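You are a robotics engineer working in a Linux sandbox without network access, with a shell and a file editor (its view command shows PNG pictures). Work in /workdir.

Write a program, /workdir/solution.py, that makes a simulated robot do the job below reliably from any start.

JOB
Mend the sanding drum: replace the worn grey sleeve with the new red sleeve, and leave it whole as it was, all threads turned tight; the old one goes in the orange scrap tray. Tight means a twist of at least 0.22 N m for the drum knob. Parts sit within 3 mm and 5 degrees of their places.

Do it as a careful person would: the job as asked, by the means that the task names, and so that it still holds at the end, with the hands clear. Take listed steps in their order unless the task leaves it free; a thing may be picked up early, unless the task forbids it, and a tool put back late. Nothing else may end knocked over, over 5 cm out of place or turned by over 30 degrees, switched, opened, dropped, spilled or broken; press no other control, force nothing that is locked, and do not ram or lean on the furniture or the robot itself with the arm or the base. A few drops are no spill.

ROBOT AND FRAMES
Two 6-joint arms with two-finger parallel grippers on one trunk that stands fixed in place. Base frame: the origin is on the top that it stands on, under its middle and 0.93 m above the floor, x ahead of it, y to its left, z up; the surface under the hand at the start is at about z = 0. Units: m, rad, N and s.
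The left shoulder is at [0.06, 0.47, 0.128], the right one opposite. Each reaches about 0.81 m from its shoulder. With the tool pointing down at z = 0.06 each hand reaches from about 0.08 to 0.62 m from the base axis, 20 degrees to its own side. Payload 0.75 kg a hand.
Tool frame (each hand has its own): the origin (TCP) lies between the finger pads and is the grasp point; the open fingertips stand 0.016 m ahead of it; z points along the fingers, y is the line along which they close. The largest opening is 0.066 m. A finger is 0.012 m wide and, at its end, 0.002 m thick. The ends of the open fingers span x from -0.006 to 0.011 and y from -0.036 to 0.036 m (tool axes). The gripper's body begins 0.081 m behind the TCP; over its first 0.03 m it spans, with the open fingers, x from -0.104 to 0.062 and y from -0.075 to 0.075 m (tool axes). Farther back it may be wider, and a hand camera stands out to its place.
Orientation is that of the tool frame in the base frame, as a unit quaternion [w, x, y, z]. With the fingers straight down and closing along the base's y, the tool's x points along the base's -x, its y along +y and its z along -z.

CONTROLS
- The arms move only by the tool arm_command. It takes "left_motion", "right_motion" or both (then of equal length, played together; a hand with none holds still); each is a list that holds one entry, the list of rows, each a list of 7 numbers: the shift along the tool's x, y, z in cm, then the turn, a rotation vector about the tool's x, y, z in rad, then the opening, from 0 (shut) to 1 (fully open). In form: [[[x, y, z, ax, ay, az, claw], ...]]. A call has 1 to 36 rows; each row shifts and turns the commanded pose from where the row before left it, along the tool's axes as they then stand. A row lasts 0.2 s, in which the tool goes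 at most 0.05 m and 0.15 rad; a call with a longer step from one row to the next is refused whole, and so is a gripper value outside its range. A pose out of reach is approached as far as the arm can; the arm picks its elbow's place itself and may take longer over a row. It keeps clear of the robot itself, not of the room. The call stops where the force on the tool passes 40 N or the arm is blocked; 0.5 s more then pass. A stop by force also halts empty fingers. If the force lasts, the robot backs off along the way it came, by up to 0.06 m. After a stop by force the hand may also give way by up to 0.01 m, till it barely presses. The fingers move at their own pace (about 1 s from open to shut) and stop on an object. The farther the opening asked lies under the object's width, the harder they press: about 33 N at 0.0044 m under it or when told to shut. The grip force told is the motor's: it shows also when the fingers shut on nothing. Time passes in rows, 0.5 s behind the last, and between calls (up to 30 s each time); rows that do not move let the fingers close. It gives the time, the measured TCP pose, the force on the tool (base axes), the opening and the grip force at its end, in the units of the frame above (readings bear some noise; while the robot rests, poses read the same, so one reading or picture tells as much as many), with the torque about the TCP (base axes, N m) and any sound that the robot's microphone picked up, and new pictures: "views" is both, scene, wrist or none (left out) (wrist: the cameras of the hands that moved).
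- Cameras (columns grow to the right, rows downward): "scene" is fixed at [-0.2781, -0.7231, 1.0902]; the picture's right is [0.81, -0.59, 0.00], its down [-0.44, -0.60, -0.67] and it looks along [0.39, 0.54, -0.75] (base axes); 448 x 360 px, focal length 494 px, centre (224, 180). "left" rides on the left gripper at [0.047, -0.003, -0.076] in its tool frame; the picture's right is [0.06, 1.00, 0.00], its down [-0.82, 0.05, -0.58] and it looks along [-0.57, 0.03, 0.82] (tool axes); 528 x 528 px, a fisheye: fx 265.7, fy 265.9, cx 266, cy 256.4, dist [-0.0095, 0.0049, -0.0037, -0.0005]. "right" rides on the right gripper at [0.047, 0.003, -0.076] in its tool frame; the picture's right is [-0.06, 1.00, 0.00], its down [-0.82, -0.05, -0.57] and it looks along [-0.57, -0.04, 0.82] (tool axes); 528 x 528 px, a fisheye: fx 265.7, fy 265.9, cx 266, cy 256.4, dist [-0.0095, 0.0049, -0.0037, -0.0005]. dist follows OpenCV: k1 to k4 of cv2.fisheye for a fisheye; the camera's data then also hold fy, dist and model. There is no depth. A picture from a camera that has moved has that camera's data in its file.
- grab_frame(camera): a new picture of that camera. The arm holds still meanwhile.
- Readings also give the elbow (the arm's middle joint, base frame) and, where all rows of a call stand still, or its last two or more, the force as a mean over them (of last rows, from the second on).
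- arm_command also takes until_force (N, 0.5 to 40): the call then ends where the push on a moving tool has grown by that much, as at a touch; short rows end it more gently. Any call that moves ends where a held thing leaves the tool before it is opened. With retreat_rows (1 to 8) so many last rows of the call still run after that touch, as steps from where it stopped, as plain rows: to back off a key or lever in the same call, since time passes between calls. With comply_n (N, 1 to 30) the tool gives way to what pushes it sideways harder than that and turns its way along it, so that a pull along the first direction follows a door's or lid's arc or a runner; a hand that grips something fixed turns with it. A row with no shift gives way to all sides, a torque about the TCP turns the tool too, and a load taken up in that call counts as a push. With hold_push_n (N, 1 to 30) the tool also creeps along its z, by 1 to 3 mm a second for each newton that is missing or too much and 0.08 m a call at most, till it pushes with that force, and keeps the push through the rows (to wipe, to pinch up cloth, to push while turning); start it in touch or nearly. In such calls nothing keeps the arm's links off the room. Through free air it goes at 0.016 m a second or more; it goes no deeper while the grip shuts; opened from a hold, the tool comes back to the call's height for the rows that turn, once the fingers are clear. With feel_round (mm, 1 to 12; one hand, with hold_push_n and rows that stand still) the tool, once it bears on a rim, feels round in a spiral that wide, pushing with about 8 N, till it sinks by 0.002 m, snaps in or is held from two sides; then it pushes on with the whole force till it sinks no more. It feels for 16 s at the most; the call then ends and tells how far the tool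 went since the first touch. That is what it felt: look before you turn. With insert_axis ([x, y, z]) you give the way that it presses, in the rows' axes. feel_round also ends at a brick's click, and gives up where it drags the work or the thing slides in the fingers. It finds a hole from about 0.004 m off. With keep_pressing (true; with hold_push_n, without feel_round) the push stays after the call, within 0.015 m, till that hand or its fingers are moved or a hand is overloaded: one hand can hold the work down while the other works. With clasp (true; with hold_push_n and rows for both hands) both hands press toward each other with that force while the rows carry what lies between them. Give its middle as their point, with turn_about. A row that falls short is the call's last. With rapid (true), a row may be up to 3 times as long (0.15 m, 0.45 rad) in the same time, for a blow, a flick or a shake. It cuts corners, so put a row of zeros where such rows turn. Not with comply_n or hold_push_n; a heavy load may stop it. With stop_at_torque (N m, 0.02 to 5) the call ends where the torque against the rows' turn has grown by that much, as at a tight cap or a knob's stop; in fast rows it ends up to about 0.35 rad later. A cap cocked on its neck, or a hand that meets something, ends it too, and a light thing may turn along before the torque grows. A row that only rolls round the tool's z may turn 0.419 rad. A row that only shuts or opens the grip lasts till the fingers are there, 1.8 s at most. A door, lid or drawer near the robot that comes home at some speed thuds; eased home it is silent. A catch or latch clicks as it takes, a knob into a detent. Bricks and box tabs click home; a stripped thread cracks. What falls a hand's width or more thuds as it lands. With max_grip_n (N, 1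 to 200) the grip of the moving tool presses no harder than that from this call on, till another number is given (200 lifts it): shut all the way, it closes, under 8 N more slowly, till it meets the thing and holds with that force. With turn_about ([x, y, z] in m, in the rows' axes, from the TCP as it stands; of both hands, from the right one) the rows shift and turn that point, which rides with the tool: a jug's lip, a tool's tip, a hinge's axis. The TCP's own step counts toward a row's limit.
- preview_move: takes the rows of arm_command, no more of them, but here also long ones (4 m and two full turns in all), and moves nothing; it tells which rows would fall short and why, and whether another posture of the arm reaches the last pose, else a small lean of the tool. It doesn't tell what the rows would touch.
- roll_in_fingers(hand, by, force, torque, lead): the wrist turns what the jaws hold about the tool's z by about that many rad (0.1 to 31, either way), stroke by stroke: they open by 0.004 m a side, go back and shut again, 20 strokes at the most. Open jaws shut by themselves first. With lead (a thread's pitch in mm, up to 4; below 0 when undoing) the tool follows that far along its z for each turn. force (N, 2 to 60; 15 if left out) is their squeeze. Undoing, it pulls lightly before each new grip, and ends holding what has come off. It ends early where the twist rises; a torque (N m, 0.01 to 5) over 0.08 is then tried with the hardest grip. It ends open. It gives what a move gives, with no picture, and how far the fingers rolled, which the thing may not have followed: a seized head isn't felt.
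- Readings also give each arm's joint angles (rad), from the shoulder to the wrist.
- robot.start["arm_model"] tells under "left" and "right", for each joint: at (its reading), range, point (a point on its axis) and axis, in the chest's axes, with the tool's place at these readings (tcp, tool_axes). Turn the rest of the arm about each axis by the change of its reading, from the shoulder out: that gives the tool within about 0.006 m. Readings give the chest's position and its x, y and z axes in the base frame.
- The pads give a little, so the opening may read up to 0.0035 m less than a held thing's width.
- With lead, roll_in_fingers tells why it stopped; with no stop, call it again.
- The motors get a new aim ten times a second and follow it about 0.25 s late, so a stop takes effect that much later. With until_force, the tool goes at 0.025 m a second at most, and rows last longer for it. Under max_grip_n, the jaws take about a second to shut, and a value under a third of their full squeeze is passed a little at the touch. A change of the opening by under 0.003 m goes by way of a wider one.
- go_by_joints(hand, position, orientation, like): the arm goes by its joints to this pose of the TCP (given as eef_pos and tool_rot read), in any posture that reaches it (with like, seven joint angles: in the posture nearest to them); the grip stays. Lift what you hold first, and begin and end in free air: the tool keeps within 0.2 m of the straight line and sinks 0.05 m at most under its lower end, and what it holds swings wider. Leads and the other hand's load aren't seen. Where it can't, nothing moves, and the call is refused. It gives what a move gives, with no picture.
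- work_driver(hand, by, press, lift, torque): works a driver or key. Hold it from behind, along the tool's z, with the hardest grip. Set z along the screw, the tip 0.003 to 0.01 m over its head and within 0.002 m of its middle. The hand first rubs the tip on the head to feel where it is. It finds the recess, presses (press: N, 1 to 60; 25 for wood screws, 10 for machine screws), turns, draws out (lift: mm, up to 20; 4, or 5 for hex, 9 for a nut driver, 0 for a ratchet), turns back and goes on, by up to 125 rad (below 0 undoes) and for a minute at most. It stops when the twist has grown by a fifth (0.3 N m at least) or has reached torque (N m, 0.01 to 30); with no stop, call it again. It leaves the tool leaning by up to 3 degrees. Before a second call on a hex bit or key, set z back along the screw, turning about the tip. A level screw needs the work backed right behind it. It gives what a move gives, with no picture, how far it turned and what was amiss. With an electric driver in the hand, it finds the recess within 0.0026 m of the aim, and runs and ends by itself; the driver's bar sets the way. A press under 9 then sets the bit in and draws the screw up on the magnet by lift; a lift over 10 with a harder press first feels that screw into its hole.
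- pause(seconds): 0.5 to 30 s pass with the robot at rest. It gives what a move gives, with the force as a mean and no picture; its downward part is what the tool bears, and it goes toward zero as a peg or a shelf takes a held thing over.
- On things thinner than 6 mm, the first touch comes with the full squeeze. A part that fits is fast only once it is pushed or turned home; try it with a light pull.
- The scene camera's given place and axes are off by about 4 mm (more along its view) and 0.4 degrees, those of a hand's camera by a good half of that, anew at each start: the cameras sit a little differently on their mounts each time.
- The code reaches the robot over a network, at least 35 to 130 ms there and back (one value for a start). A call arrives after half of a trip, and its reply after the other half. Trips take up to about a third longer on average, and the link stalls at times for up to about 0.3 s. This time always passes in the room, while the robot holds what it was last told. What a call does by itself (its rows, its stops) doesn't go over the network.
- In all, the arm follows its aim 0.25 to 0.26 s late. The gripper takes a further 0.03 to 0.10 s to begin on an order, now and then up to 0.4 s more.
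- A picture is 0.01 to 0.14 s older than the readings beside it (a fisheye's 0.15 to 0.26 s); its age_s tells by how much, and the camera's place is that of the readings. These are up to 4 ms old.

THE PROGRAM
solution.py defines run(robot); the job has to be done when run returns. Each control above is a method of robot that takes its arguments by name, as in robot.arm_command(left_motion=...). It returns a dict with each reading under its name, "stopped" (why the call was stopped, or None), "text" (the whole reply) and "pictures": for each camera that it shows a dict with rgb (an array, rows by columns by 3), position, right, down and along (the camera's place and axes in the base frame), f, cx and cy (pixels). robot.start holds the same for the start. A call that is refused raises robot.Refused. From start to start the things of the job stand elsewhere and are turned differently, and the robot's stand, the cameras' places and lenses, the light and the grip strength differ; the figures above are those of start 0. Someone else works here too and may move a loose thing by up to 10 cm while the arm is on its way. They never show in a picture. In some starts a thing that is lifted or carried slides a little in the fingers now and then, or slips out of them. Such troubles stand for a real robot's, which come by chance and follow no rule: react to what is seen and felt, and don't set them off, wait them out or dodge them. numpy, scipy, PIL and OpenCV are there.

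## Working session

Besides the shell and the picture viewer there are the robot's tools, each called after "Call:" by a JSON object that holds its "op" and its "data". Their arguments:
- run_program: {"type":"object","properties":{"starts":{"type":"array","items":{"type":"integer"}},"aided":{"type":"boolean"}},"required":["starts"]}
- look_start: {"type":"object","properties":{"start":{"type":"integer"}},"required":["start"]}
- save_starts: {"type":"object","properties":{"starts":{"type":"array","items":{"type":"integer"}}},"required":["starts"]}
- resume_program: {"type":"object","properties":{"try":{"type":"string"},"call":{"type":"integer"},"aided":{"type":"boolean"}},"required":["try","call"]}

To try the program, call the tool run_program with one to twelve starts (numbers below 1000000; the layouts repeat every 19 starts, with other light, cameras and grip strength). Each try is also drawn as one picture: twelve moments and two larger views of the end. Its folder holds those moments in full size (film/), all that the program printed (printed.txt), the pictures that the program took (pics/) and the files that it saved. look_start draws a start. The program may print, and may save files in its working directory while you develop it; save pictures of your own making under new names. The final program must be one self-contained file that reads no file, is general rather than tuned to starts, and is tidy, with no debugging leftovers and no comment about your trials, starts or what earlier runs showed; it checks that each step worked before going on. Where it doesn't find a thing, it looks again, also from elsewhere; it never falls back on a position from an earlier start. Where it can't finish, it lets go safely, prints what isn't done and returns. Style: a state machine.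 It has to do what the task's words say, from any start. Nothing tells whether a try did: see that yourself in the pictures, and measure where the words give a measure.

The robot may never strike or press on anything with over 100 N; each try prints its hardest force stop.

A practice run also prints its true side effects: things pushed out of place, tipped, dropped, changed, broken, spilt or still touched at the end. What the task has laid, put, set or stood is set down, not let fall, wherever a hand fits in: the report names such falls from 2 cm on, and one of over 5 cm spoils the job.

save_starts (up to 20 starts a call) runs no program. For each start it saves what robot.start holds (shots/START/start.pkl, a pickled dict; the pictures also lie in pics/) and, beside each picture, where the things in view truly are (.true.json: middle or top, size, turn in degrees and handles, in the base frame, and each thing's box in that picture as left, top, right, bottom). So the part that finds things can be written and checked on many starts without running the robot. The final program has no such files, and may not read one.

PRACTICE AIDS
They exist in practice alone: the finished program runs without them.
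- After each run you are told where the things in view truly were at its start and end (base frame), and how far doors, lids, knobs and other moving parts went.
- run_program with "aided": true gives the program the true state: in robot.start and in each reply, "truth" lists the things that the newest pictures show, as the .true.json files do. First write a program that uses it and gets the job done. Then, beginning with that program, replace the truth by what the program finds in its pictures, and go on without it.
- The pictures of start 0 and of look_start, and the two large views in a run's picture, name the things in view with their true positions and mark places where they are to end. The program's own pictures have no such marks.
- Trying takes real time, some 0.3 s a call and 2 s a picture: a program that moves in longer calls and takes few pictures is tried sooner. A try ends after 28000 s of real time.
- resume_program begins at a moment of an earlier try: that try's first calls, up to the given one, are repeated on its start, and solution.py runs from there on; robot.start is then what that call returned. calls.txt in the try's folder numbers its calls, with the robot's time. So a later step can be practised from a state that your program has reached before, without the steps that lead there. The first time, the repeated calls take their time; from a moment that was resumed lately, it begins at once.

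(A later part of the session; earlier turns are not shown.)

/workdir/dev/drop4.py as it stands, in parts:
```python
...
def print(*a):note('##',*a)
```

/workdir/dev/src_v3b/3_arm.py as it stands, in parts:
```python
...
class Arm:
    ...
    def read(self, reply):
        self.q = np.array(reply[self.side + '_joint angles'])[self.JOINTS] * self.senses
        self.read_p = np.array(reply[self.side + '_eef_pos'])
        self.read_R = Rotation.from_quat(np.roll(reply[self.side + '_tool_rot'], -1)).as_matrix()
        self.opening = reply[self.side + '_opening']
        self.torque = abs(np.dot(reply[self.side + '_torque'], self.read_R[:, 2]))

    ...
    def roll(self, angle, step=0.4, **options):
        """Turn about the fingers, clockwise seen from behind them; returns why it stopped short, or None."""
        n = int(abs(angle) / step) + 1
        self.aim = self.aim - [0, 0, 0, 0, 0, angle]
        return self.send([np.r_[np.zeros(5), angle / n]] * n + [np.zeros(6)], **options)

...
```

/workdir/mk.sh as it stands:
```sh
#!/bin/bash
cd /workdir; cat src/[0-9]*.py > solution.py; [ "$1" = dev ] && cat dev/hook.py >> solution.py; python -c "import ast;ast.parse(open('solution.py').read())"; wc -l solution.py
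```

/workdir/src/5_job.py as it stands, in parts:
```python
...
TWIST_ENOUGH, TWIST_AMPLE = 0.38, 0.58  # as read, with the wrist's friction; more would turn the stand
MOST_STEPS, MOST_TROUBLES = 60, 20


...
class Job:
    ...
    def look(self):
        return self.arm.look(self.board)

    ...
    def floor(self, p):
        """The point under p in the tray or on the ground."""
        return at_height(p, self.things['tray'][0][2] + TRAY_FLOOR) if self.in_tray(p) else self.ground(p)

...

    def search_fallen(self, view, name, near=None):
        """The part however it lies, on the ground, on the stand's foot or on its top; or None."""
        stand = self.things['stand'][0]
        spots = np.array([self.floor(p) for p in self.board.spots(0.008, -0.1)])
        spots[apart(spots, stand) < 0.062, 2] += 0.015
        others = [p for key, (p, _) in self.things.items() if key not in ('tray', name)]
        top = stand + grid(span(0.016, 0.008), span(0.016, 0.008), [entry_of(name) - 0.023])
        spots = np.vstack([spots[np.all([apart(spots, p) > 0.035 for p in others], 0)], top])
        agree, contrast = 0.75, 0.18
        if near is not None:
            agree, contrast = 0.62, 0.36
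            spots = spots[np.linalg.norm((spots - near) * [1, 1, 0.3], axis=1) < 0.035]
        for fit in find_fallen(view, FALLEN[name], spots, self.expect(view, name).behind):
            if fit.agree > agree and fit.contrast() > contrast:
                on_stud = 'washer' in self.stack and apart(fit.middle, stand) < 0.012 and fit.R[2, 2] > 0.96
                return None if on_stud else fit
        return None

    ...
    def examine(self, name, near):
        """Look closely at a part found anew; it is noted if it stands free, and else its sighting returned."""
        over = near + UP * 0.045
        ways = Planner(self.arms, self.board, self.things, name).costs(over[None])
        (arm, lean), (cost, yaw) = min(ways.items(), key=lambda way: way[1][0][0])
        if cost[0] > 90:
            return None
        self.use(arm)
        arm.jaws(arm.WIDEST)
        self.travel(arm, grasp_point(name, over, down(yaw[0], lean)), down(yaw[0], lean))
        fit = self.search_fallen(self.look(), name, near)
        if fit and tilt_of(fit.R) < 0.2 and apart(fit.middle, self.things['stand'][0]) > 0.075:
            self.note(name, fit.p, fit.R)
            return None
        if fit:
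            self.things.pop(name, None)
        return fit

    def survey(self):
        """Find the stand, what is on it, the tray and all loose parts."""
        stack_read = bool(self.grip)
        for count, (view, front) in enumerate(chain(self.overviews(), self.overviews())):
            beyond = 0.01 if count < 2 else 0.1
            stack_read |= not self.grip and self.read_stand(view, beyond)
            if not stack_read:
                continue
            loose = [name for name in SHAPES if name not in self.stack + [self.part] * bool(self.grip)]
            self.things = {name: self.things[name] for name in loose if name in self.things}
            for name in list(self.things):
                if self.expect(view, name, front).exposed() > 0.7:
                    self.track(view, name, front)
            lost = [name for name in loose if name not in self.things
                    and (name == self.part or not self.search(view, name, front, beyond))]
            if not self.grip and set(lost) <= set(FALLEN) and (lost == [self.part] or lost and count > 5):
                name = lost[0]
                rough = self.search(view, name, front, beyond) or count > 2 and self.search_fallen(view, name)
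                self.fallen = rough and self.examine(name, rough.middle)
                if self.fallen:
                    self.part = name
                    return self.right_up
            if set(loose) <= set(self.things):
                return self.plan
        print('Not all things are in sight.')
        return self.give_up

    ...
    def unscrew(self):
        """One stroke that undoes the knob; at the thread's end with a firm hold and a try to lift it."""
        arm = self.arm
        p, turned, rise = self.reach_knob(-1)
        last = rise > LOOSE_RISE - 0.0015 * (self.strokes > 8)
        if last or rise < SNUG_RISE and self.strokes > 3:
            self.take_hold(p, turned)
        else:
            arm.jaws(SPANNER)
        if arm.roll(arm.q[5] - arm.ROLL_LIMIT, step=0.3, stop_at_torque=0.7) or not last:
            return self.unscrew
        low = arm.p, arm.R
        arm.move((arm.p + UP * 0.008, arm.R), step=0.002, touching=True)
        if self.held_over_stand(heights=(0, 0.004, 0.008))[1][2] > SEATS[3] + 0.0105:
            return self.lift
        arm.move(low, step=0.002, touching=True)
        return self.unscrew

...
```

```bash
cd /workdir && cat src/0_head.py src/3_arm.py src/4_plan.py
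```

```text
"""Mend the sanding drum: take it apart, scrap the worn sleeve, fit the new one and tighten the knob.

The hand cameras are located against the edge of the kit board, and every part is found by fitting
its outline. A state machine (class Job) works through the steps and checks each before the next.
Units are m, rad, N; a pose is a point p and a rotation matrix R.
"""
from collections import namedtuple
from itertools import chain, takewhile

import cv2
import numpy as np
from scipy.spatial.transform import Rotation

UP = np.array([0.0, 0.0, 1.0])
MAT_Z = 0.011                          # top of the kit board
BOARD_HALF = np.array([0.31, 0.155])
TRAVEL_Z = 0.215                       # the hand clears the drum here, also with a sleeve in it


# ---------------------------------------------------------------- geometry

def rot(vector):
    return cv2.Rodrigues(np.asarray(vector, float))[0]


def rotvec(R):
    return Rotation.from_matrix(R).as_rotvec()


def orthonormal(M):
    u, _, v = np.linalg.svd(np.asarray(M, float))
    return u @ v


def unit(v):
    return v / (np.linalg.norm(v, axis=-1, keepdims=True) + 1e-12)


def wrap(angle, period=2 * np.pi):
    return (angle + period / 2) % period - period / 2


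def at_height(p, z):
    return np.array([p[0], p[1], z])


def apart(a, b):
    """Distance over the ground."""
    return np.linalg.norm((np.asarray(a)[..., :2] - np.asarray(b)[..., :2]), axis=-1)


def down(yaw, lean=0.0):
    """Tool pointing down, its camera facing along yaw, the fingertips leaning that way by lean."""
    return rot(UP * yaw) @ np.diag([-1.0, 1.0, -1.0]) @ rot([0, -lean, 0])


def yaw_of(R):
    return np.arctan2(-R[0, 1], R[1, 1])


def tilt_of(R):
    return np.arccos(np.clip(R[2, 2], -1, 1))


def grid(*axes):
    return np.stack(np.meshgrid(*axes, indexing='ij'), -1).reshape(-1, len(axes))


def span(half, step):
    n = int(round(half / step))
    return np.arange(-n, n + 1) * step


def robust_step(residual, error, sigma, scale):
    """One Gauss-Newton step on six pose parameters; error is their distance from the prior."""
    r = residual(np.zeros(6))
    J = np.stack([(residual(d) - r) / 1e-5 for d in np.eye(6) * 1e-5], 1)
    w = 1 / (1 + (r / scale) ** 2) ** 2 / max(scale / 3, 0.5) ** 2
    prior = np.diag(1 / np.square(sigma))
    return -np.linalg.solve(J.T @ (J * w[:, None]) + prior, J.T @ (w * r) + prior @ error), r


def peak(profiles, offsets, score):
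    """Sub-sample place of the best-scoring peak in each row of profiles."""
    k = score[:, 1:-1].argmax(1) + 1
    i = np.arange(len(k))
    a, b, c = profiles[i, k - 1], profiles[i, k], profiles[i, k + 1]
    shift = np.clip((a - c) / np.minimum(a - 2 * b + c, -1e-6) / 2, -1, 1)
    return offsets[k] + shift * (offsets[1] - offsets[0]), score[i, k]



# ---------------------------------------------------------------- arms

class Trouble(Exception):
    """A step did not go as it should."""


class Arm:
    """One arm and its camera. Its true pose is the pose read plus an offset that the pictures measure."""

    JOINTS = [0, 1, 3, 4, 5, 6]
    TRAIL = np.array([0.004, 0.021, 0.006, 0.004, 0.005, 0.004])   # of each joint behind its aim
    STRETCH = 0.599                     # longest way from shoulder to wrist that is used
    ROLL_LIMIT = 2.95
    WIDEST = 0.066

    def __init__(self, robot, side):
        self.robot, self.side = robot, side
        self.sign = 1 if side == 'left' else -1
        model, chest = robot.start['arm_model'][side], np.array(robot.start['chest position'])
        at, axes, points = (np.array(model[key])[self.JOINTS] for key in ('at', 'axis', 'point'))
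        self.tcp, self.tool = model['tcp'] + chest, orthonormal(np.transpose(model['tool_axes']))
        self.senses = np.r_[np.ones(5), -np.sign(axes[5] @ self.tool[:, 2])]     # both last joints count alike
        self.zero, self.axes, self.points = at * self.senses, unit(axes) * self.senses[:, None], points + chest
        self.shoulder, self.wrist = self.points[1], (self.points[4] - self.tcp) @ self.tool
        self.read(robot.start)
        self.aim, self.trail, self.claw = self.q, self.TRAIL, 1.0
        self.shift, self.twist = np.zeros(3), np.zeros(3)          # the offset, in the arm's upright plane
        self.mounts, self.located_at = [], None

    def read(self, reply):
        self.q = np.array(reply[self.side + '_joint angles'])[self.JOINTS] * self.senses
        self.read_p = np.array(reply[self.side + '_eef_pos'])
        self.read_R = Rotation.from_quat(np.roll(reply[self.side + '_tool_rot'], -1)).as_matrix()
        self.opening = reply[self.side + '_opening']
        self.torque = abs(np.dot(reply[self.side + '_torque'], self.read_R[:, 2]))

    def bearing(self, p):
        return np.arctan2(p[..., 1] - self.shoulder[1], p[..., 0] - self.shoulder[0])

    def plane(self, p):
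        return rot(UP * self.bearing(p))

    @property
    def p(self):
        return self.read_p + self.plane(self.read_p) @ self.shift

    @property
    def R(self):
        return rot(self.plane(self.read_p) @ self.twist) @ self.read_R

    # kinematics

    def forward(self, q):
        """The tool's pose and the Jacobian at these joint angles."""
        R, t, axes, points = np.eye(3), np.zeros(3), [], []
        for axis, point, angle in zip(self.axes, self.points, q - self.zero):
            axes.append(R @ axis)
            points.append(R @ point + t)
            turn = rot(axis * angle)
            t, R = t + R @ (point - turn @ point), R @ turn
        p, axes = R @ self.tcp + t, np.array(axes)
        return p, R @ self.tool, np.vstack([np.cross(axes, p - points).T, axes.T])

    def inverse(self, p, R, q):
        for _ in range(40):
            now_p, now_R, J = self.forward(q)
            error = np.r_[p - now_p, rotvec(R @ now_R.T)]
            if np.abs(error).max() < 1e-5:
                return q
            step = np.linalg.solve(J.T @ J + 1e-6 * np.eye(6), J.T @ error)
            q = q + step * min(1, 0.3 / np.abs(step).max())
            q[2] = max(q[2], 0.1)
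        raise Trouble('a pose is out of reach')

    def spare(self, p, R):
        """How much farther the arm could stretch at this pose (or at these points)."""
        plane = self.plane(p.reshape(-1, 3).mean(0))
        wrist = p - plane @ self.shift + rot(-plane @ self.twist) @ R @ self.wrist
        return self.STRETCH - np.linalg.norm(wrist - self.shoulder, axis=-1)

    def reaching(self, p, R, point=np.zeros(3)):
        """The pose that brings this point of the tool to p; where the arm is too short, the tool leans outward."""
        for lean in np.arange(0, 0.9, 0.005):
            leaning = rot(-self.plane(p)[:, 1] * lean) @ R
            if self.spare(p - leaning @ point, leaning) >= 0:
                break
        return p - leaning @ point, leaning

    def joints_for(self, p, R, q):
        """Joint angles near q for a true pose."""
        (p, R), plane = self.reaching(p, R), self.plane(p)
        model_p, model_R, _ = self.forward(self.q)
        return self.inverse(p - plane @ self.shift + model_p - self.read_p,
                            rot(-plane @ self.twist) @ R @ self.read_R.T @ model_R, q)

    def manages(self, p, yaw, lean):
        """Whether the wrist can lean the tool so, at p and on the way down to it, clear of its stops."""
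        high, R = at_height(p, TRAVEL_Z), down(yaw, lean)
        if self.spare(np.array([p, high]), R).min() < 0.005 or apart(p + R @ self.wrist, self.shoulder) < 0.2:
            return False
        q = self.joints_for(high, down(self.bearing(p)), self.zero) + [0, 0, 0, 0, 0, wrap(yaw - self.bearing(p))]
        for pose in ((high, down(yaw)), (high, down(yaw, lean / 2)), (high, R), (p, R)):
            q = self.joints_for(*pose, q)
            if not (abs(q[3]) < 1.5 and 0.4 < q[4] < 2.12 and abs(q[5]) < 2.8):
                return False
        return True

    # motion

    def send(self, rows, **options):
        """Play rows of shifts and turns; returns why the arm stopped short, or None."""
        for first in range(0, len(rows), 36):
            motion = [[*map(float, row), self.claw] for row in rows[first:first + 36]]
            reply = self.robot.arm_command(**{self.side + '_motion': [motion]}, **options)
            self.read(reply)
            if reply['stopped']:
                self.aim = self.q
                return reply['stopped']
        return None

    def move(self, *poses, step=0.025, touching=False):
        """Go through these poses in straight lines; with touching, something may end the move early."""
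        path, p0, R0 = [self.q], self.p, self.R
        for p, R in poses:
            M = R0.T @ R
            roll = np.arctan2(M[1, 0] - M[0, 1], M[0, 0] + M[1, 1])
            swing = rotvec(M @ rot(-UP * roll))
            last_joint = path[-1][5] - roll - self.bearing(p) + self.bearing(p0)
            roll += last_joint - wrap(last_joint)
            n = int(max(np.linalg.norm(p - p0) / step, np.hypot(np.linalg.norm(swing), roll) / 0.12)) + 1
            for u in np.r_[np.arange(1, n), [n - 0.4, n - 0.12, n] if n > 2 else n] / n:
                path.append(self.joints_for(p0 + (p - p0) * u, R0 @ rot(swing * u) @ rot(UP * roll * u), path[-1]))
            p0, R0 = p, R
        self.follow(path[1:], touching)

    def follow(self, path, touching):
        """Lead each joint along the path by as much as its friction will hold it back."""
        start = reached = self.q
        before = lead = self.aim - self.q
        way, run, aims = np.zeros(6), np.zeros(6), [self.aim]
        for q in path:
            moves = np.abs(q - reached) > 0.0012
            new_way = np.where(moves, np.sign(q - reached), way)
            run = np.where(new_way == way, run, 0) + np.abs(q - reached) * moves
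            way, reached = new_way, np.where(moves, q, reached)
            lead = np.where(moves, way * self.trail, lead)
            aims.append(reached + lead)
        poses, rows = [self.forward(q)[:2] for q in aims], []
        for (a, A), (b, B) in zip(poses, poses[1:]):
            turn = rotvec(A.T @ B)
            n = int(max(np.linalg.norm(b - a) / 0.048, np.linalg.norm(turn) / 0.148)) + 1
            rows += [np.r_[(b - a) @ A @ rot(turn * k / n) * 100, turn] / n for k in range(n)]
        stopped = self.send(rows + [np.zeros(6)])
        if stopped and not touching:
            raise Trouble(f'the {self.side} arm stopped: {stopped}')
        lead = np.zeros(6) if stopped else aims[-1] - self.q
        if not touching:
            slid = (run > 0.006) & (np.abs(self.q - start) > 0.002)
            learnt = np.clip(self.trail + 0.25 * (way * lead - self.trail), 0.5 * self.TRAIL, 1.8 * self.TRAIL)
            self.trail = np.where(slid & (way * before < -0.6 * self.trail), learnt, self.trail)
            lead = np.where(slid, way * self.trail, np.clip(lead, -self.trail, self.trail))
        self.aim = self.q + lead

    def settle(self, p, R, within=0.0007, tries=5):
        """Correct the pose in small moves till the readings agree with it."""
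        for _ in range(tries):
            turn = np.linalg.norm(rotvec(self.R @ R.T)) if self.spare(p, R) > 0 else 0
            if apart(self.p, p) < within and abs(self.p[2] - p[2]) < max(within, 0.0015) and turn < 0.015:
                return
            self.move((p, R), step=0.01)

    def roll(self, angle, step=0.4, **options):
        """Turn about the fingers, clockwise seen from behind them; returns why it stopped short, or None."""
        n = int(abs(angle) / step) + 1
        self.aim = self.aim - [0, 0, 0, 0, 0, angle]
        return self.send([np.r_[np.zeros(5), angle / n]] * n + [np.zeros(6)], **options)

    def wait(self, rows=3):
        self.send([np.zeros(6)] * rows)

    def jaws(self, width):
        self.claw = min(width / self.WIDEST, 1.0)
        self.wait()
        if self.opening < width - 0.003:
            self.wait()
        self.aim = self.q + np.clip(self.aim - self.q, -self.trail, self.trail)

    # camera

    def snap(self):
        return self.robot.grab_frame(camera=self.side)['pictures'][self.side]

    def calibrate(self, picture):
        """Find how the camera sits on the hand; the fingers must be open and empty."""
        self.mounts.append(View(picture).fit_mount(self.read_p, self.read_R, self.opening))
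        best = max(quality for _, _, quality in self.mounts)
        good = [(t, R) for t, R, quality in self.mounts if quality > best - 0.1]
        self.mount_t = np.median([t for t, _ in good], 0)
        self.mount_R = orthonormal(np.median([R for _, R in good], 0))

    def view_from(self, picture, p, R, opening):
        view = View(picture)
        view.t, view.R = p + R @ self.mount_t, R @ self.mount_R
        view.hide_fingers(p, R, opening)
        return view

    def tool_in(self, view):
        R = view.R @ self.mount_R.T
        return view.t - R @ self.mount_t, R

    def adopt(self, view, read_p, read_R):
        """Take the offset from a located view and the readings that went with it."""
        (p, R), plane = self.tool_in(view), self.plane(read_p)
        self.shift, self.twist = (p - read_p) @ plane, rotvec(R @ read_R.T) @ plane
        self.located_at = read_p

    def look(self, board):
        """A new view, located against the board; the arm's offset is renewed from it."""
        picture = self.snap()
        view = self.view_from(picture, self.p, self.R, self.opening)
        guess = view.t, view.R
        doubt = 0.008 + 0.1 * np.linalg.norm(self.read_p - self.located_at)
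        if board.locate(view, min(doubt, 0.04)) >= 25:
            self.adopt(view, self.read_p, self.read_R)
        else:
            view.t, view.R = guess
        return view


# ---------------------------------------------------------------- where and how to take hold

PINCH = np.array([0.002, 0.0, 0.012])   # the point of the tool that goes onto a part's axis

# For each part: height of the pinch point, its width in the fingers, and the opening to come and go with.
Hold = namedtuple('Hold', 'height width opening')
HOLDS = {**dict.fromkeys(SLEEVES, Hold(0.021, 0.0495, 0.066)),
         'washer': Hold(0.0095, 0.024, 0.042), 'knob': Hold(0.0135, 0.0345, 0.056)}

# One carrying of a part: the arm, its lean, its yaw at both ends, and where to ('stand', 'tray' or a point).
Leg = namedtuple('Leg', 'cost arm lean yaw_from yaw_to to')

HAND = np.concatenate([
    grid([-0.003, 0.008], [-0.036, 0.036], [0.017]),
    grid([-0.014, 0.015], [-0.049, 0.049], [-0.015]),
    grid([-0.026, 0.021], [-0.065, -0.035, 0.035, 0.065], [-0.046]),
    grid([0.03, 0.065], [-0.02, 0.02], [-0.06]),
    grid(np.linspace(-0.104, 0.062, 7), np.linspace(-0.075, 0.075, 6), [-0.081])])
HAND_AND_WRIST = np.concatenate([
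    HAND, HAND[HAND[:, 2] < -0.08] - UP * 0.03, grid(span(0.05, 0.025), span(0.05, 0.025), [-0.15, -0.2])])


def grasp_point(name, p, R):
    """Where the TCP must be, with the tool turned as R, to hold the part that stands at p."""
    return p + UP * HOLDS[name].height - R @ (PINCH * [name != 'knob', 1, 1])


def pinch_of(name, fit):
    """The point at which to take a fallen part: by its widest, but a level washer by its hub."""
    height = {'knob': 0.017, 'washer': 0.0012 if tilt_of(fit.R) > 0.5 else 0.0095}.get(name, 0.019)
    p = fit.on_axis(height)
    return at_height(p, max(p[2], fit.middle[2] - fit.shape.depth(fit.R) + 0.009))


class Planner:
    """Chooses the arm, the hold and any stop on the way for carrying one part."""

    YAWS = np.radians(np.arange(-120, 121, 15))
    LEANS = (0.0, 0.15, 0.3, 0.45, 0.6)
    LEAN_BACK, LEAN_FORTH = -0.75, 1.1                             # beyond these the hand's body meets the ground
    BLOCKS = {'stand': ((0.062, 0.015), (0.027, 0.15)), 'tray': ((0.072, 0.028),),
              'washer': ((0.026, 0.012),), 'knob': ((0.022, 0.023),),
              **dict.fromkeys(SLEEVES, ((0.026, 0.038),))}         # radius and height

    def __init__(self, arms, board, things, name):
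        self.arms, self.board, self.name = arms, board, name
        self.things = {key: pose[0] for key, pose in things.items() if key != name}
        spots = board.spots(0.02, 0.04)
        room = {'stand': 0.11, 'tray': 0.115}
        self.spots = spots[np.all([apart(spots, p) > room.get(key, 0.085) for key, p in self.things.items()], 0)]

    def clearance(self, tcps, R, within, hand=HAND):
        """The hand's least distance from the other things, the robot's mast and what stands behind the board."""
        X = tcps[:, None] + hand @ R.T
        beyond = (X - self.board.p) @ self.board.R[:, 1] * np.sign(self.board.R[0, 1]) - BOARD_HALF[1]
        gaps = [apart(X, np.zeros(2)) - 0.045, 0.02 + 0.55 * X[..., 2] - beyond]
        gaps += [np.maximum(apart(X, p) - radius, X[..., 2] - p[2] - height)
                 for key, p in self.things.items() if key != within for radius, height in self.BLOCKS[key]]
        return np.min(gaps, (0, 2))

    def costs(self, points, within=None):
        """For each arm and lean: the cost of holding the part at each of the points, and the best yaw."""
        table = {}
        for lean in self.LEANS:
            rows = {arm: [] for arm in self.arms}
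            for yaw in self.YAWS:
                R = down(yaw, lean)
                tcps = grasp_point(self.name, points, R)
                gap = self.clearance(tcps, R, within)
                common = (3 * lean + 10 * (lean > 0.3 and self.name not in SLEEVES) + 0.4 * abs(yaw)
                          + 40 * np.maximum(0.025 - gap, 0) + 100 * (gap < 0.003))
                for arm in self.arms:
                    if within == 'stand':
                        spare = arm.spare(at_height(tcps[0], 0.17)[None], R)
                        cost = common + 5 * lean + 100 * (lean > (0.3 if self.name in SLEEVES else 0))
                    else:
                        spare = arm.spare(tcps + UP * 0.03, R)
                        cost = common + 100 * (spare < 0.005)
                    rows[arm].append(cost + 50 * np.maximum(0.025 - spare, 0)
                                     + 100 * (np.abs(wrap(yaw - arm.bearing(points))) > 2.4))
            for arm in self.arms:
                table[arm, lean] = np.min(rows[arm], 0), self.YAWS[np.argmin(rows[arm], 0)]
        return table

    def route(self, source, goal, direct=True, held=None):
        """The first leg of the best way; source and goal are each a point and the thing it lies within.

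        Without direct, the part is to wait on the board first. held is the arm and lean that have it now.
        """
        start, end = (self.costs(p[None], within) for p, within in (source, goal))
        if held:
            start = {held: ([0.0], [0.0])}
        legs = [Leg(start[key][0][0] + end[key][0][0], *key, start[key][1][0], end[key][1][0], goal[1])
                for key in start if direct]
        if len(self.spots) and min([leg.cost for leg in legs] + [np.inf]) > 2:
            stop = self.costs(self.spots)
            onward = np.min([stop[key][0] + end[key][0] for key in end], 0) + 2 + apart(self.spots, goal[0])
            if not direct:
                onward = onward - 1.5 * np.minimum(np.abs(self.spots[:, 1]), 0.2)
            for key in start:
                cost = start[key][0][0] + stop[key][0] + onward
                k = cost.argmin()
                legs.append(Leg(cost[k], *key, start[key][1][0], stop[key][1][k], self.spots[k]))
        best = min(legs, key=lambda leg: leg.cost, default=None)
        if best is None or best.cost > 90:
            raise Trouble(f'there is no way to carry the {self.name}')
        return best

    def righting(self, pinch, axis, within):
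        """The way to take up a fallen part and turn it most nearly upright: the arm, its yaw and its two leans."""
        ways = []
        for yaw in np.arctan2(axis[1], axis[0]) + np.radians(np.arange(0, 360, 15)):
            ahead, across, up = axis @ rot(UP * yaw)
            tilts = np.arctan2(ahead, up) + np.array([-1, 0, 1]) * np.pi * (1 if self.name in SLEEVES else 2)
            for lean in span(-self.LEAN_BACK, 0.125):
                R = down(yaw, lean)
                gap = self.clearance((pinch - R @ PINCH)[None], R, within, HAND_AND_WRIST)[0]
                for tilt in tilts[:3 * (gap > -0.002)]:
                    last = np.clip(lean + tilt, self.LEAN_BACK, self.LEAN_FORTH)
                    cost = (10 * abs(lean + tilt - last) + 30 * across ** 2 + 1.5 * lean ** 2 + last ** 2
                            + 100 * max(0.02 - gap, 0))
                    ways.append((cost, yaw, lean, last))
        for _, yaw, lean, last in sorted(ways):
            for arm in sorted(self.arms, key=lambda arm: apart(pinch, arm.shoulder)):
                if arm.manages(pinch - down(yaw, lean) @ PINCH, yaw, lean):
                    return arm, yaw, lean, last
        raise Trouble(f'there is no way to take up the {self.name}')

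    def room_to_lean(self, arm, lean):
        """A free spot and a yaw at which the arm can lean so; if it may be, with room for a second turn."""
        tcps = self.spots + UP * 0.03
        for back in (-0.6, lean):
            ways = []
            for yaw in np.radians(np.arange(-180, 180, 15)):
                gap = np.minimum(*[self.clearance(tcps, down(yaw, way), None, HAND_AND_WRIST) for way in (lean, back)])
                cost = 8 * np.maximum(0.04 - gap, 0) + np.maximum(0.08 - self.board.margin(tcps), 0) + 0.02 * abs(yaw)
                ways += [(cost[k], k, yaw) for k in np.flatnonzero(gap > 0.008)]
            for _, k, yaw in sorted(ways):
                if arm.manages(tcps[k], yaw, lean) and any(each.manages(tcps[k], yaw, back) for each in self.arms):
                    return self.spots[k], yaw
        raise Trouble(f'there is no room to stand the {self.name} up')
```

```bash
cd /workdir && cat dev/hook.py | head -120; grep -n "entry_of\|STUD_TOP\|SEATS =" src/2_shape.py; ls runs | tail -30
```

```text
# ---- dev hook
import pickle,time as _time,traceback,builtins
np.set_printoptions(linewidth=220,suppress=True,precision=4)
_f=open('log.txt','w');_L=dict(views=[]);_T={};_t0=_time.time();_now=[0]
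_NM={'worn grey sleeve':'grey','new red sleeve':'red','yellow sleeve':'yellow','flange washer':'washer','drum knob':'knob','sanding drum stand':'stand','orange scrap tray':'tray','sanding drum kit board':'board'}
def note(*a): _f.write(' '.join(str(i) for i in a)+'\n');_f.flush()
def print(*a): note('##',*a);builtins.print(*[str(x)[:150] for x in a])
def mm(v): return (np.asarray(v)*1000).round(1).tolist()
def _wrap(cls,name,after,before=None):
    f=getattr(cls,name)
    def g(self,*a,**k):
        if before:before(self,*a,**k)
        r=f(self,*a,**k);after(self,r,*a,**k);return r
    g.__name__=name;setattr(cls,name,g)
def _read(self,r,reply):
    _now[0]=reply['time'];self.F=reply[self.side+'_wrist_force']
    if reply.get('stopped'):note('   STOP',reply['stopped'][:130],self.F,round(self.torque,2))
    _truth(reply)
def _truth(reply):
    if reply.get('truth'):
        for t in reply['truth']:
            k=_NM.get(t['name'])
            if k:
                o=_T.get(k);_T[k]=t
                if o and (np.linalg.norm(np.subtract(o['centre'],t['centre']))>.012 or abs(o['tilt']-t['tilt'])>8) and not(_J[0] and _J[0].part==k and _J[0].grip):note('   TRUTH',k,o['centre'],o['tilt'],'->',t['centre'],t['tilt'])
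    for w in('sound','heard','microphone'):
        for l in reply.get('text','').split('\n'):
            if w in l:note('   SOUND',l[:120])
_J=[None]
_wrap(Arm,'read',_read)
def _snap(self):
    r=self.robot.grab_frame(camera=self.side);_truth(r);return r['pictures'][self.side]
Arm.snap=_snap
def _loc(self,n,view,doubt): view.n=n
_wrap(Board,'locate',_loc)
def _look(self,V,board):
    J=_J[0];_L['views'].append(dict(h=self.side,pic=V.lens,R=V.R,t=V.t,p=self.p,Rt=self.R,open=self.opening,truth=list(_T.values()),things=dict(J.things),stack=J.stack,grip=J.grip,part=J.part,tag=J.tag,mat=V.mat));_L['b']=[*board.p[:2],board.yaw]
    V.i=len(_L['views'])-1
    note(f'  [{V.i}] t{_now[0]:.0f}',self.side[0],'n',V.n,'p',mm(self.p),'ax',np.degrees(self.R[:2,2]).round(1),'yaw',round(np.degrees(yaw_of(self.R))),'off',mm(self.shift),np.degrees(self.twist).round(1),'o',self.opening,'F',self.F,'elb',self.q[2])
_wrap(Arm,'look',_look)
def _true(k):
    t=_T.get(k);b=_T.get('board');J=_J[0]
    if not t or not b:return None
    Q=rot(UP*wrap(J.board.yaw-np.radians(b['yaw']),np.pi));return Q@(np.array(t['centre'])-at_height(b['centre'],0))+at_height(J.board.p,0)
def _desc(k,f):
    if f is None:return f'{k} None'
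    c=_true(k);e='' if c is None else f"err {mm(f.on_axis({'stand':.0675,'tray':.014}.get(k,f.shape.height/2))-c)} T{_T[k]['centre']} {_T[k]['yaw']} tilt {_T[k]['tilt']}"
    return f"{k} {f.agree:.2f} { {str(a):round(float(b[0]),2) for a,b in f.colours().items()} } x{f.exposed():.2f} {mm(f.p)} tilt {np.degrees(tilt_of(f.R)):.0f} {e}"
_wrap(Job,'track',lambda s,f,v,k,*a,**kw:note('      sight',_desc(k,f)))
_wrap(Job,'search',lambda s,f,v,k,*a,**kw:note('      SEARCH',_desc(k,f)))
_wrap(Job,'search_fallen',lambda s,f,v,k,near=None:note('      FALLEN','far' if near is None else 'CLOSE',_desc(k,f),f and np.degrees(np.arctan2(f.R[1,2],f.R[0,2])).round()))
_wrap(Planner,'righting',lambda s,r,*a:note('      righting',r[0].side,np.degrees(r[1:]).round()))
_wrap(Planner,'room_to_lean',lambda s,r,*a:note('      room',mm(r[0]),round(np.degrees(r[1]))))
_wrap(Job,'take_fallen',lambda s,r,*a:note('      taken',mm(r[0]),r[1][:,2].round(2),'q',s.arm.q))
_wrap(Job,'see_held',lambda s,f,v:note('      held',_desc(s.part,f),'in tool',mm(s.grip[0])))
_wrap(Job,'knob_on',lambda s,r,st:note('      on',_desc('knob',r[0]),'rise',r[1] and mm(r[1])))
_wrap(Job,'held_over_stand',lambda s,r,**k:note('      offset',mm(r[1])))
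_wrap(Job,'read_stack',lambda s,r,st:note('      stack',r))
_wrap(Planner,'route',lambda s,L,*a,**k:note('      leg',s.name,L.arm.side,f'c{L.cost:.1f} lean {L.lean}',np.degrees([L.yaw_from,L.yaw_to]).round(),L.to))
_wrap(Arm,'roll',lambda s,r,a,**k:note('      roll',round(a,2),'j6',s.q[5],'T',round(s.torque,2),'o',s.opening,'p',mm(s.p)))
_wrap(Arm,'jaws',lambda s,r,w:note('      jaws',w,s.opening,'p',mm(s.p)))
_wrap(Arm,'wait',lambda s,r,n=3:n>3 and note('      wait T',round(s.torque,2)))
def _state(name):
    f=getattr(Job,name)
    def g(self):
        self.tag=name;note(f'== {name} {self.part} t={_now[0]:.0f} real={_time.time()-_t0:.0f}');return f(self)
    g.__name__=name;setattr(Job,name,g)
for _n in 'find_board survey plan fetch lift deliver set_down fit unscrew screw tighten inspect finish recover give_up'.split()+[n for n in ('right_up',) if hasattr(Job,n)]:_state(_n)
def run(robot):
    J=Job(robot);_J[0]=J
    try:J.run()
    except Exception:note(traceback.format_exc());builtins.print(traceback.format_exc()[-600:])
    finally:
        _L['mounts']={a.side:(a.mount_t,a.mount_R) for a in J.arms};pickle.dump(_L,open('log.pkl','wb'))
123:SEATS = (0.036, 0.074, 0.112, 0.124)    # heights of the parts on the stand, from the lowest up
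124:CORE_TOP, STUD_TOP = 0.112, 0.135
128:def entry_of(name):
130:    return CORE_TOP if name in SLEEVES else STUD_TOP
027_start16
027_start7
028_start0
028_start1
028_start16
028_start7
029_start0
029_start1
029_start16
029_start2
029_start5
029_start7
030_start1
030_start7
031_start3035
031_start3036
031_start3037
031_start3038
031_start3039
031_start3040
031_start3041
031_start3042
031_start3043
031_start3044
031_start3045
031_start3046
032_start14
032_start16
032_start3
032_start9
```

```bash
cd /workdir && cat dev/drop4.py; cat dev/sum.sh; grep -n "" runs/031_start3042/log.txt | sed -n 1,20p
```

```text
# ---- drop test
_send=Arm.send;_dropped=set();_rng=[None]
def send(self,rows,**o):
    J=_J[0]
    if _rng[0] is None:_rng[0]=np.random.default_rng(int(abs(J.robot.start['left_eef_pos'][0]*1e4)+abs(J.robot.start['right_eef_pos'][1]*1e6)))
    key=J.part if J else None
    if J and getattr(J,'tag','')=='deliver' and J.grip and self is J.arm and len(rows)>8 and key not in _dropped:
        _dropped.add(key)
        if _rng[0].random()<DROP:
            k=int(_rng[0].integers(2,7));a=max(0,k-3)
            if a:_send(self,rows[:a])
            m=[[*map(float,r),0. if i+a<k else 1.] for i,r in enumerate(rows[a:k+3])]
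            self.read(self.robot.arm_command(**{self.side+'_motion':[m]}));self.aim=self.q
            _send(self,[np.zeros(6)]*8);note('## DROP',J.part,k,len(rows),mm(self.p));J.grip0=J.grip
            r=self.robot.grab_frame(camera='scene');g=J.grip;J.grip=None;_truth(r);J.grip=g
            t=_T[J.part];note('## LANDED',t['centre'],t['tilt'],'stand',_T['stand']['centre'])
            return 'the held thing left the tool'
    return _send(self,rows,**o)
Arm.send=send
DROP=1.0
_plan=Job.plan
def plan(self):
    if self.scrapped():note('## test ends');return self.give_up
    return _plan(self)
plan.__name__='plan';Job.plan=plan
MOST_STEPS=20;MOST_TROUBLES=12
def print(*a):note('##',*a)
#!/bin/bash
# usage: sum.sh RUN
for d in /workdir/runs/$(printf %03d $1)_*; do echo "--- $(basename $d): $(grep -c '^== unscrew' $d/log.txt) un, $(grep -c '^== screw' $d/log.txt) sc, $(grep -c '^== tighten' $d/log.txt) ti, $(grep '^==' $d/log.txt | tail -1)"; grep -n -E "^##|TRUTH|STOP|SOUND|Error|File" $d/log.txt | grep -v -E "torque grew|## Done" | cut -c1-${2:-170} | head -${3:-25}; done
1:== find_board None t=0 real=0
2:      jaws 0.066 0.066 p [273.6, 97.6, 286.5]
3:      jaws 0.066 0.0663 p [333.0, -451.8, 228.1]
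4:== survey None t=21 real=57
5:  [0] t29 r n 266 p [322.3, -173.7, 292.5] ax [0.1 0.4] yaw 0 off [1.3, 0.8, 3.3] [-1.2  1.  -0. ] o 0.0663 F [7.2, 7.8, 5.8] elb 1.199
6:      SEARCH stand 0.88 {'blue': 0.7} x0.89 [374.7, -24.5, 10.2] tilt 0 err [0.6, 0.2, -1.3] T[0.374, -0.027, 0.079] -107.0 tilt 0
7:  [1] t38 l n 252 p [323.9, 122.2, 285.6] ax [-0.5  0.8] yaw 0 off [1.7, -1.1, -0.2] [ 2.2 -1.5  0.1] o 0.066 F [-7.3, 9.6, -7.1] elb 0.894
8:      SEARCH stand 0.84 {'blue': 0.85} x0.87 [372.8, -25.5, 11.5] tilt 0 err [-1.3, -0.6, -0.0] T[0.374, -0.027, 0.079] -107.0 tilt 0
9:  [2] t40 l n 195 p [424.1, 143.5, 284.6] ax [ 1.9 -2.6] yaw 0 off [2.2, -1.0, 0.8] [ 1.8 -1.7  0.4] o 0.066 F [4.2, -4.1, 0.3] elb 0.501
10:      SEARCH stand 0.84 {'blue': 0.7} x1.00 [375.0, -25.1, 9.2] tilt 0 err [1.1, -0.2, -2.3] T[0.374, -0.027, 0.079] -107.0 tilt 0
11:      on knob 0.96 {'black': 0.87, 'brass': 0.49} x1.00 [373.7, -25.6, 133.4] tilt 0 err [-0.4, -0.8, -1.1] T[0.374, -0.027, 0.146] -107.0 tilt 0 rise -1.6
12:      stack ['grey', 'yellow', 'washer', 'knob']
13:      sight stand 0.82 {'blue': 0.71, 'grey': 0.85, 'yellow': 0.8, 'steel': 0.61} x1.00 [374.8, -25.1, 9.5] tilt 1 err [0.2, -0.7, -2.0] T[0.374, -0.027, 0.079] -107.0 tilt 0
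14:      SEARCH tray None
15:      SEARCH red None
16:  [3] t53 r n 183 p [425.7, -191.9, 282.3] ax [-0.9 -0.7] yaw 0 off [0.5, 0.6, 2.7] [-1.1  1.1 -0.3] o 0.0663 F [-9.6, -7.7, -7.7] elb 0.803
17:      SEARCH stand 0.85 {'blue': 0.59} x1.00 [374.6, -24.1, 9.0] tilt 0 err [0.6, 0.5, -2.5] T[0.374, -0.027, 0.079] -107.0 tilt 0
18:      on knob 0.93 {'black': 0.7, 'brass': 0.59} x1.00 [374.9, -23.7, 135.0] tilt 0 err [0.9, 1.1, 0.5] T[0.374, -0.027, 0.146] -107.0 tilt 0 rise -0.0
19:      stack ['grey', 'yellow', 'washer', 'knob']
20:      sight stand 0.90 {'blue': 0.64, 'grey': 0.83, 'yellow': 0.67, 'steel': 0.67} x1.00 [375.9, -25.7, 13.2] tilt 1 err [1.5, 0.2, 1.7] T[0.374, -0.027, 0.079] -107.0 tilt 0
```

```bash
cd /workdir && python3 - <<'E'
import glob,re
for f in sorted(glob.glob('runs/02[26]_*/log.txt')+glob.glob('runs/031_*/log.txt')):
    L=open(f).read().split('\n')
    cur=None;offs=[]
    for l in L:
        if l.startswith('=='):
            if cur and offs: print(f.split('/')[1],offs[-3:],l[:22])
            cur=l.startswith('== fit knob');offs=[]
        elif cur and 'offset' in l: offs.append(float(re.findall(r'[-\d.]+',l)[2]))
E
```

```text
026_start3023 [136.6, 138.4, 130.4] == screw knob t=653 re
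026_start3024 [139.7, 139.2, 131.2] == screw knob t=545 re
026_start3025 [135.2, 137.4, 131.4] == screw knob t=561 re
026_start3026 [138.0, 137.0, 130.9] == screw knob t=560 re
026_start3027 [134.6, 137.7, 130.7] == screw knob t=579 re
026_start3028 [139.2, 131.5] == screw knob t=490 re
026_start3029 [141.3, 138.9, 132.0] == screw knob t=625 re
026_start3030 [133.8, 136.8, 129.8] == screw knob t=526 re
026_start3031 [137.8, 137.6, 131.4] == screw knob t=519 re
026_start3032 [139.5, 140.0, 130.4] == screw knob t=576 re
026_start3033 [139.9, 136.8, 130.2] == screw knob t=586 re
026_start3034 [137.3, 138.8, 131.3] == screw knob t=530 re
031_start3035 [135.3, 138.2, 131.2] == screw knob t=618 re
031_start3036 [138.4, 139.4, 132.6] == screw knob t=491 re
031_start3037 [135.7, 138.2, 131.7] == screw knob t=647 re
031_start3038 [138.7, 130.3] == screw knob t=488 re
031_start3039 [135.2, 137.6, 130.8] == screw knob t=543 re
031_start3040 [135.4, 136.9, 131.0] == screw knob t=636 re
031_start3041 [137.7, 137.1, 132.2] == screw knob t=574 re
031_start3042 [133.9, 136.6, 132.8] == screw knob t=665 re
031_start3042 [133.9, 140.1, 129.5] == screw knob t=711 re
031_start3043 [140.7, 131.1] == screw knob t=519 re
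031_start3044 [139.6, 139.3, 131.1] == screw knob t=521 re
031_start3045 [139.6, 138.0, 130.4] == screw knob t=616 re
031_start3046 [137.5, 138.8, 130.7] == screw knob t=686 re
```

```bash
cd /workdir && python3 - <<'E'
p='src/5_job.py';s=open(p).read()
def rep(a,b):
    global s
    assert s.count(a)==1,(a,s.count(a));s=s.replace(a,b)
rep('''        if arm.roll(arm.q[5] - arm.ROLL_LIMIT, step=0.3, stop_at_torque=0.7) or not last:
            return self.unscrew
''','''        found_loose = last and self.strokes == 1
        if not found_loose and arm.roll(arm.q[5] - arm.ROLL_LIMIT, step=0.3, stop_at_torque=0.7) or not last:
            return self.unscrew
''')
rep('''    def search_fallen(self, view, name, near=None):
        """The part however it lies, on the ground, on the stand's foot or on its top; or None."""
        stand = self.things['stand'][0]
        spots = np.array([self.floor(p) for p in self.board.spots(0.008, -0.1)])
''','''    def search_fallen(self, view, name, beyond, near=None):
        """The part however it lies, on the ground, on the stand's foot or on its top; or None."""
        stand = self.things['stand'][0]
        spots = np.array([self.floor(p) for p in self.board.spots(0.008, -beyond)])
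''')
rep('''        fit = self.search_fallen(self.look(), name, near)
''','''        fit = self.search_fallen(self.look(), name, FARTHEST, near)
''')
rep('''            beyond = 0.01 if count < 2 else 0.1
''','''            beyond = 0.01 if count < 2 else 0.1 if count < 10 else FARTHEST
''')
rep('''self.search_fallen(view, name)
''','''self.search_fallen(view, name, beyond)
''')
rep('''MOST_STEPS, MOST_TROUBLES = 60, 20
''','''FARTHEST = 0.2                          # a part that has fallen is looked for this far beyond the board
MOST_STEPS, MOST_TROUBLES = 60, 20
''')
open(p,'w').write(s)
E
grep -n "def spots" -A8 src/1_view.py; grep -n "def find_fallen" -A32 src/2_shape.py;  grep -n "^def find(" -A28 src/2_shape.py; grep -n "^##" runs/032_start16/log.txt runs/032_start9/log.txt | cut -c1-200
```

```text
165:    def spots(self, step, inset):
166-        local = grid(span(BOARD_HALF[0] - inset, step), span(BOARD_HALF[1] - inset, step), [0.0])
167-        return local @ self.R.T + self.p
168-
169-    def find_border(self, view, reach):
170-        """Where the green of the mat gives way to the border, near each expected edge point."""
171-        uv, n = view.normals(self.edge, self.tangents, self.outward)
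172-        rgb = view.profiles(view.rgb, uv, n, span(reach + 9, 0.5))
173-        light, red = rgb.sum(2) + 1, rgb[..., 0]
317:def find_fallen(view, shape, spots, behind):
318-    """Sightings of a part that lies anyhow on one of the spots, the best first."""
319-    colour = view.colour(shape.tints[0])
320-    inner, outer = (view.sample(colour, view.project((spots + shape.middle)[:, None] + loop(r, 0, 16)[0])).mean(1)
321-                    for r in (0.6 * shape.radius, 1.9 * shape.radius))
322-    scores = (inner - outer) * view.shows(spots)
323-    fits = []
324-    while len(fits) < 4 and scores.max() > 0.15:
325-        best = spots[scores.argmax()]
326-        scores[np.linalg.norm(spots - best, axis=1) < 0.03] = 0
327-        fits.append(fit_fallen(view, shape, best, behind))
328-    return sorted([fit for fit in fits if fit.exposed() > 0.75], key=lambda fit: -fit.agree)
277:def find(view, shape, spots, behind=(), R=np.eye(3)):
278-    """Sightings of a shape near any of the spots, the best first: by colour, then by outline."""
279-    shifts = grid(span(0.018, 0.006), span(0.018, 0.006), [0.0])
280-    tiles = [Sighting(view, shape, p, R, behind) for p in spots[view.shows(spots)]]
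281-    tiles = [tile for tile in tiles if tile.telling()]
282-    if not tiles:
283-        return []
284-    places = np.concatenate([tile.p + shifts for tile in tiles])
285-    scores = np.concatenate([tile.match(shifts) for tile in tiles])
286-    fits = []
287-    while len(fits) < 5 and scores.max() > max([0.1] + [fit.match()[0] / 2 for fit in fits if fit.sure()]):
288-        best = places[scores.argmax()]
289-        scores[apart(places, best) < 0.03] = 0
290-        fits.append(Sighting(view, shape, best, R, behind).search_level(0.016))
291-    fits = [fit for fit in fits if fit.exposed() > 0.75 and fit.telling() and fit.sure(1.15)]
292-    return sorted(fits, key=lambda fit: -fit.score())
293-
294-
295-def fit_fallen(view, shape, spot, behind):
296-    """The best fit of a part that rests about on this spot, turned in any way."""
297-    centre = spot + shape.middle
298-    ray = unit(view.t - centre)
299-    distance = np.linalg.norm(view.t - centre)
300-    shifts = grid(span(0.012, 0.009 * distance), span(0.012, 0.009 * distance), [0.0])
301-    sigma = np.repeat([0.003, 0.08], 3)
302-    fits = []
303-    for tilt in np.arange(6 if shape.tints[0] in SLEEVES else 11) * np.pi / 10:
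304-        ranked = []
305-        for way, spin in grid(np.linspace(0, 2 * np.pi, int(24 * np.sin(tilt)) + 1, endpoint=False),
runs/032_start16/log.txt:110:## DROP knob 2 26 [366.2, 72.5, 216.8]
runs/032_start16/log.txt:111:## LANDED [0.016, 0.218, 0.016] 56 stand [0.371, 0.067, 0.079]
runs/032_start16/log.txt:112:## Trouble in deliver: the left arm stopped: the held thing left the tool
runs/032_start16/log.txt:245:## Not all things are in sight.
runs/032_start16/log.txt:248:## Not done: put the red on the drum; put the knob on the drum; tighten the knob; put the grey in the tray
runs/032_start9/log.txt:111:## DROP knob 4 42 [281.7, -43.3, 217.3]
runs/032_start9/log.txt:112:## LANDED [0.279, -0.032, 0.154] 0 stand [0.279, -0.032, 0.079]
runs/032_start9/log.txt:113:## Trouble in deliver: the right arm stopped: the held thing left the tool
runs/032_start9/log.txt:194:## DROP washer 3 20 [275.9, -30.2, 216.1]
runs/032_start9/log.txt:195:## LANDED [0.279, -0.032, 0.129] 0 stand [0.279, -0.032, 0.079]
runs/032_start9/log.txt:196:## Trouble in deliver: the right arm stopped: the held thing left the tool
runs/032_start9/log.txt:249:## DROP yellow 3 22 [276.5, -32.9, 216.0]
runs/032_start9/log.txt:250:## LANDED [0.279, -0.033, 0.104] 0 stand [0.279, -0.032, 0.079]
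runs/032_start9/log.txt:251:## Trouble in deliver: the right arm stopped: the held thing left the tool
runs/032_start9/log.txt:307:## DROP grey 4 25 [277.7, -30.3, 216.9]
runs/032_start9/log.txt:308:## LANDED [0.28, -0.032, 0.066] 0 stand [0.279, -0.032, 0.079]
runs/032_start9/log.txt:309:## Trouble in deliver: the right arm stopped: the held thing left the tool
runs/032_start9/log.txt:350:## test ends
runs/032_start9/log.txt:353:## Not done: put the red on the drum; put the yellow on the drum; put the washer on the drum; put the knob on the drum; tighten the knob
```

```bash
cd /workdir && ./mk.sh dev && cat dev/drop4.py >> solution.py && python3 -c "import ast;ast.parse(open('solution.py').read())" && awk 'length>120' src/*.py | head
```

```text
1843 solution.py
```

Call:
{"op": "run_program", "data": {"starts": [9,16], "aided": true}}

```text
start 9: the program ran to its end; ended at 706 s after 156 calls; force stops 0; side effects: none; picture: runs/033_start9/film.png
truly, at the start (base frame, m): sanding drum stand middle [0.282, -0.033, 0.079], turned -87.0 degrees; new red sleeve middle [0.171, 0.103, 0.03], turned 110.0 degrees; yellow sleeve middle [0.282, -0.033, 0.104], turned -87.0 degrees; flange washer middle [0.282, -0.033, 0.129], turned -87.0 degrees; drum knob middle [0.282, -0.033, 0.146], turned -87.0 degrees; worn grey sleeve middle [0.282, -0.033, 0.066], turned -87.0 degrees; scrap top [0.254, -0.205, 0.015], turned -84.0 degrees; orange scrap tray middle [0.254, -0.205, 0.025], turned -84.0 degrees; sanding drum kit board middle [0.28, 0.019, 0.006], turned -84.0 degrees; sanding drum leaflet middle [0.631, 0.073, 0.133], turned -86.0 degrees
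truly, at the end (base frame, m): sanding drum stand middle [0.281, -0.033, 0.079], turned -86.0 degrees; new red sleeve middle [0.171, 0.103, 0.03], turned 110.0 degrees; yellow sleeve middle [0.281, -0.034, 0.104], turned -86.0 degrees; flange washer middle [0.281, -0.034, 0.129], turned -86.0 degrees; drum knob middle [0.506, 0.005, 0.012], turned 107.0 degrees; worn grey sleeve middle [0.281, -0.034, 0.066], turned -86.0 degrees; scrap top [0.254, -0.205, 0.015], turned -84.0 degrees; long cardboard box middle [0.34, -0.68, 0.1], turned -178.0 degrees; orange scrap tray middle [0.254, -0.205, 0.025], turned -84.0 degrees; spare bar lamp middle [0.128, 0.767, 0.011], turned -172.0 degrees

start 16: the program ran to its end; ended at 247 s after 114 calls; force stops 0; side effects: none; picture: runs/033_start16/film.png
truly, at the start (base frame, m): sanding drum stand middle [0.371, 0.067, 0.079], turned -86.0 degrees; new red sleeve middle [0.221, 0.134, 0.03], turned -113.0 degrees; yellow sleeve middle [0.371, 0.067, 0.104], turned -86.0 degrees; flange washer middle [0.371, 0.067, 0.129], turned -86.0 degrees; drum knob middle [0.371, 0.067, 0.146], turned -86.0 degrees; worn grey sleeve middle [0.371, 0.067, 0.066], turned -86.0 degrees; scrap top [0.294, -0.164, 0.015], turned -89.0 degrees; orange scrap tray middle [0.294, -0.164, 0.025], turned -89.0 degrees; sanding drum kit board middle [0.341, 0.057, 0.006], turned -89.0 degrees; sanding drum leaflet middle [0.663, 0.013, 0.133], turned -91.0 degrees
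truly, at the end (base frame, m): sanding drum stand middle [0.371, 0.067, 0.079], turned -86.0 degrees; new red sleeve middle [0.221, 0.134, 0.03], turned -113.0 degrees; yellow sleeve middle [0.371, 0.067, 0.104], turned -86.0 degrees; flange washer middle [0.371, 0.067, 0.129], turned -86.0 degrees; drum knob middle [0.244, 0.302, 0.029], turned -71.0 degrees; worn grey sleeve middle [0.371, 0.067, 0.066], turned -86.0 degrees; scrap top [0.294, -0.164, 0.015], turned -89.0 degrees; long cardboard box middle [0.34, -0.68, 0.1], turned -178.0 degrees; sanding drum kit board middle [0.341, 0.057, 0.006], turned -89.0 degrees; orange scrap tray middle [0.294, -0.164, 0.025], turned -89.0 degrees
n f(self)
                                                                                                    ~^^^^^^
  File "solution.py", line 1359, in survey
    self.fallen = rough and self.examine(name, rough.middle)
                            ~~~~~~~~~~~~^^^^^^^^^^^^^^^^^^^^
  File "solution.py", line 1333, in examine
    fit = self.search_fallen(self.look(), name, FARTHEST, near)
  File "solution.py", line 1782, in g
    r=f(self,*a,**k);after(self,r,*a,**k);return r
                     ~~~~~^^^^^^^^^^^^^^^
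TypeError: <lambda>() takes from 4 to 5 positional arguments but 6 were given
```

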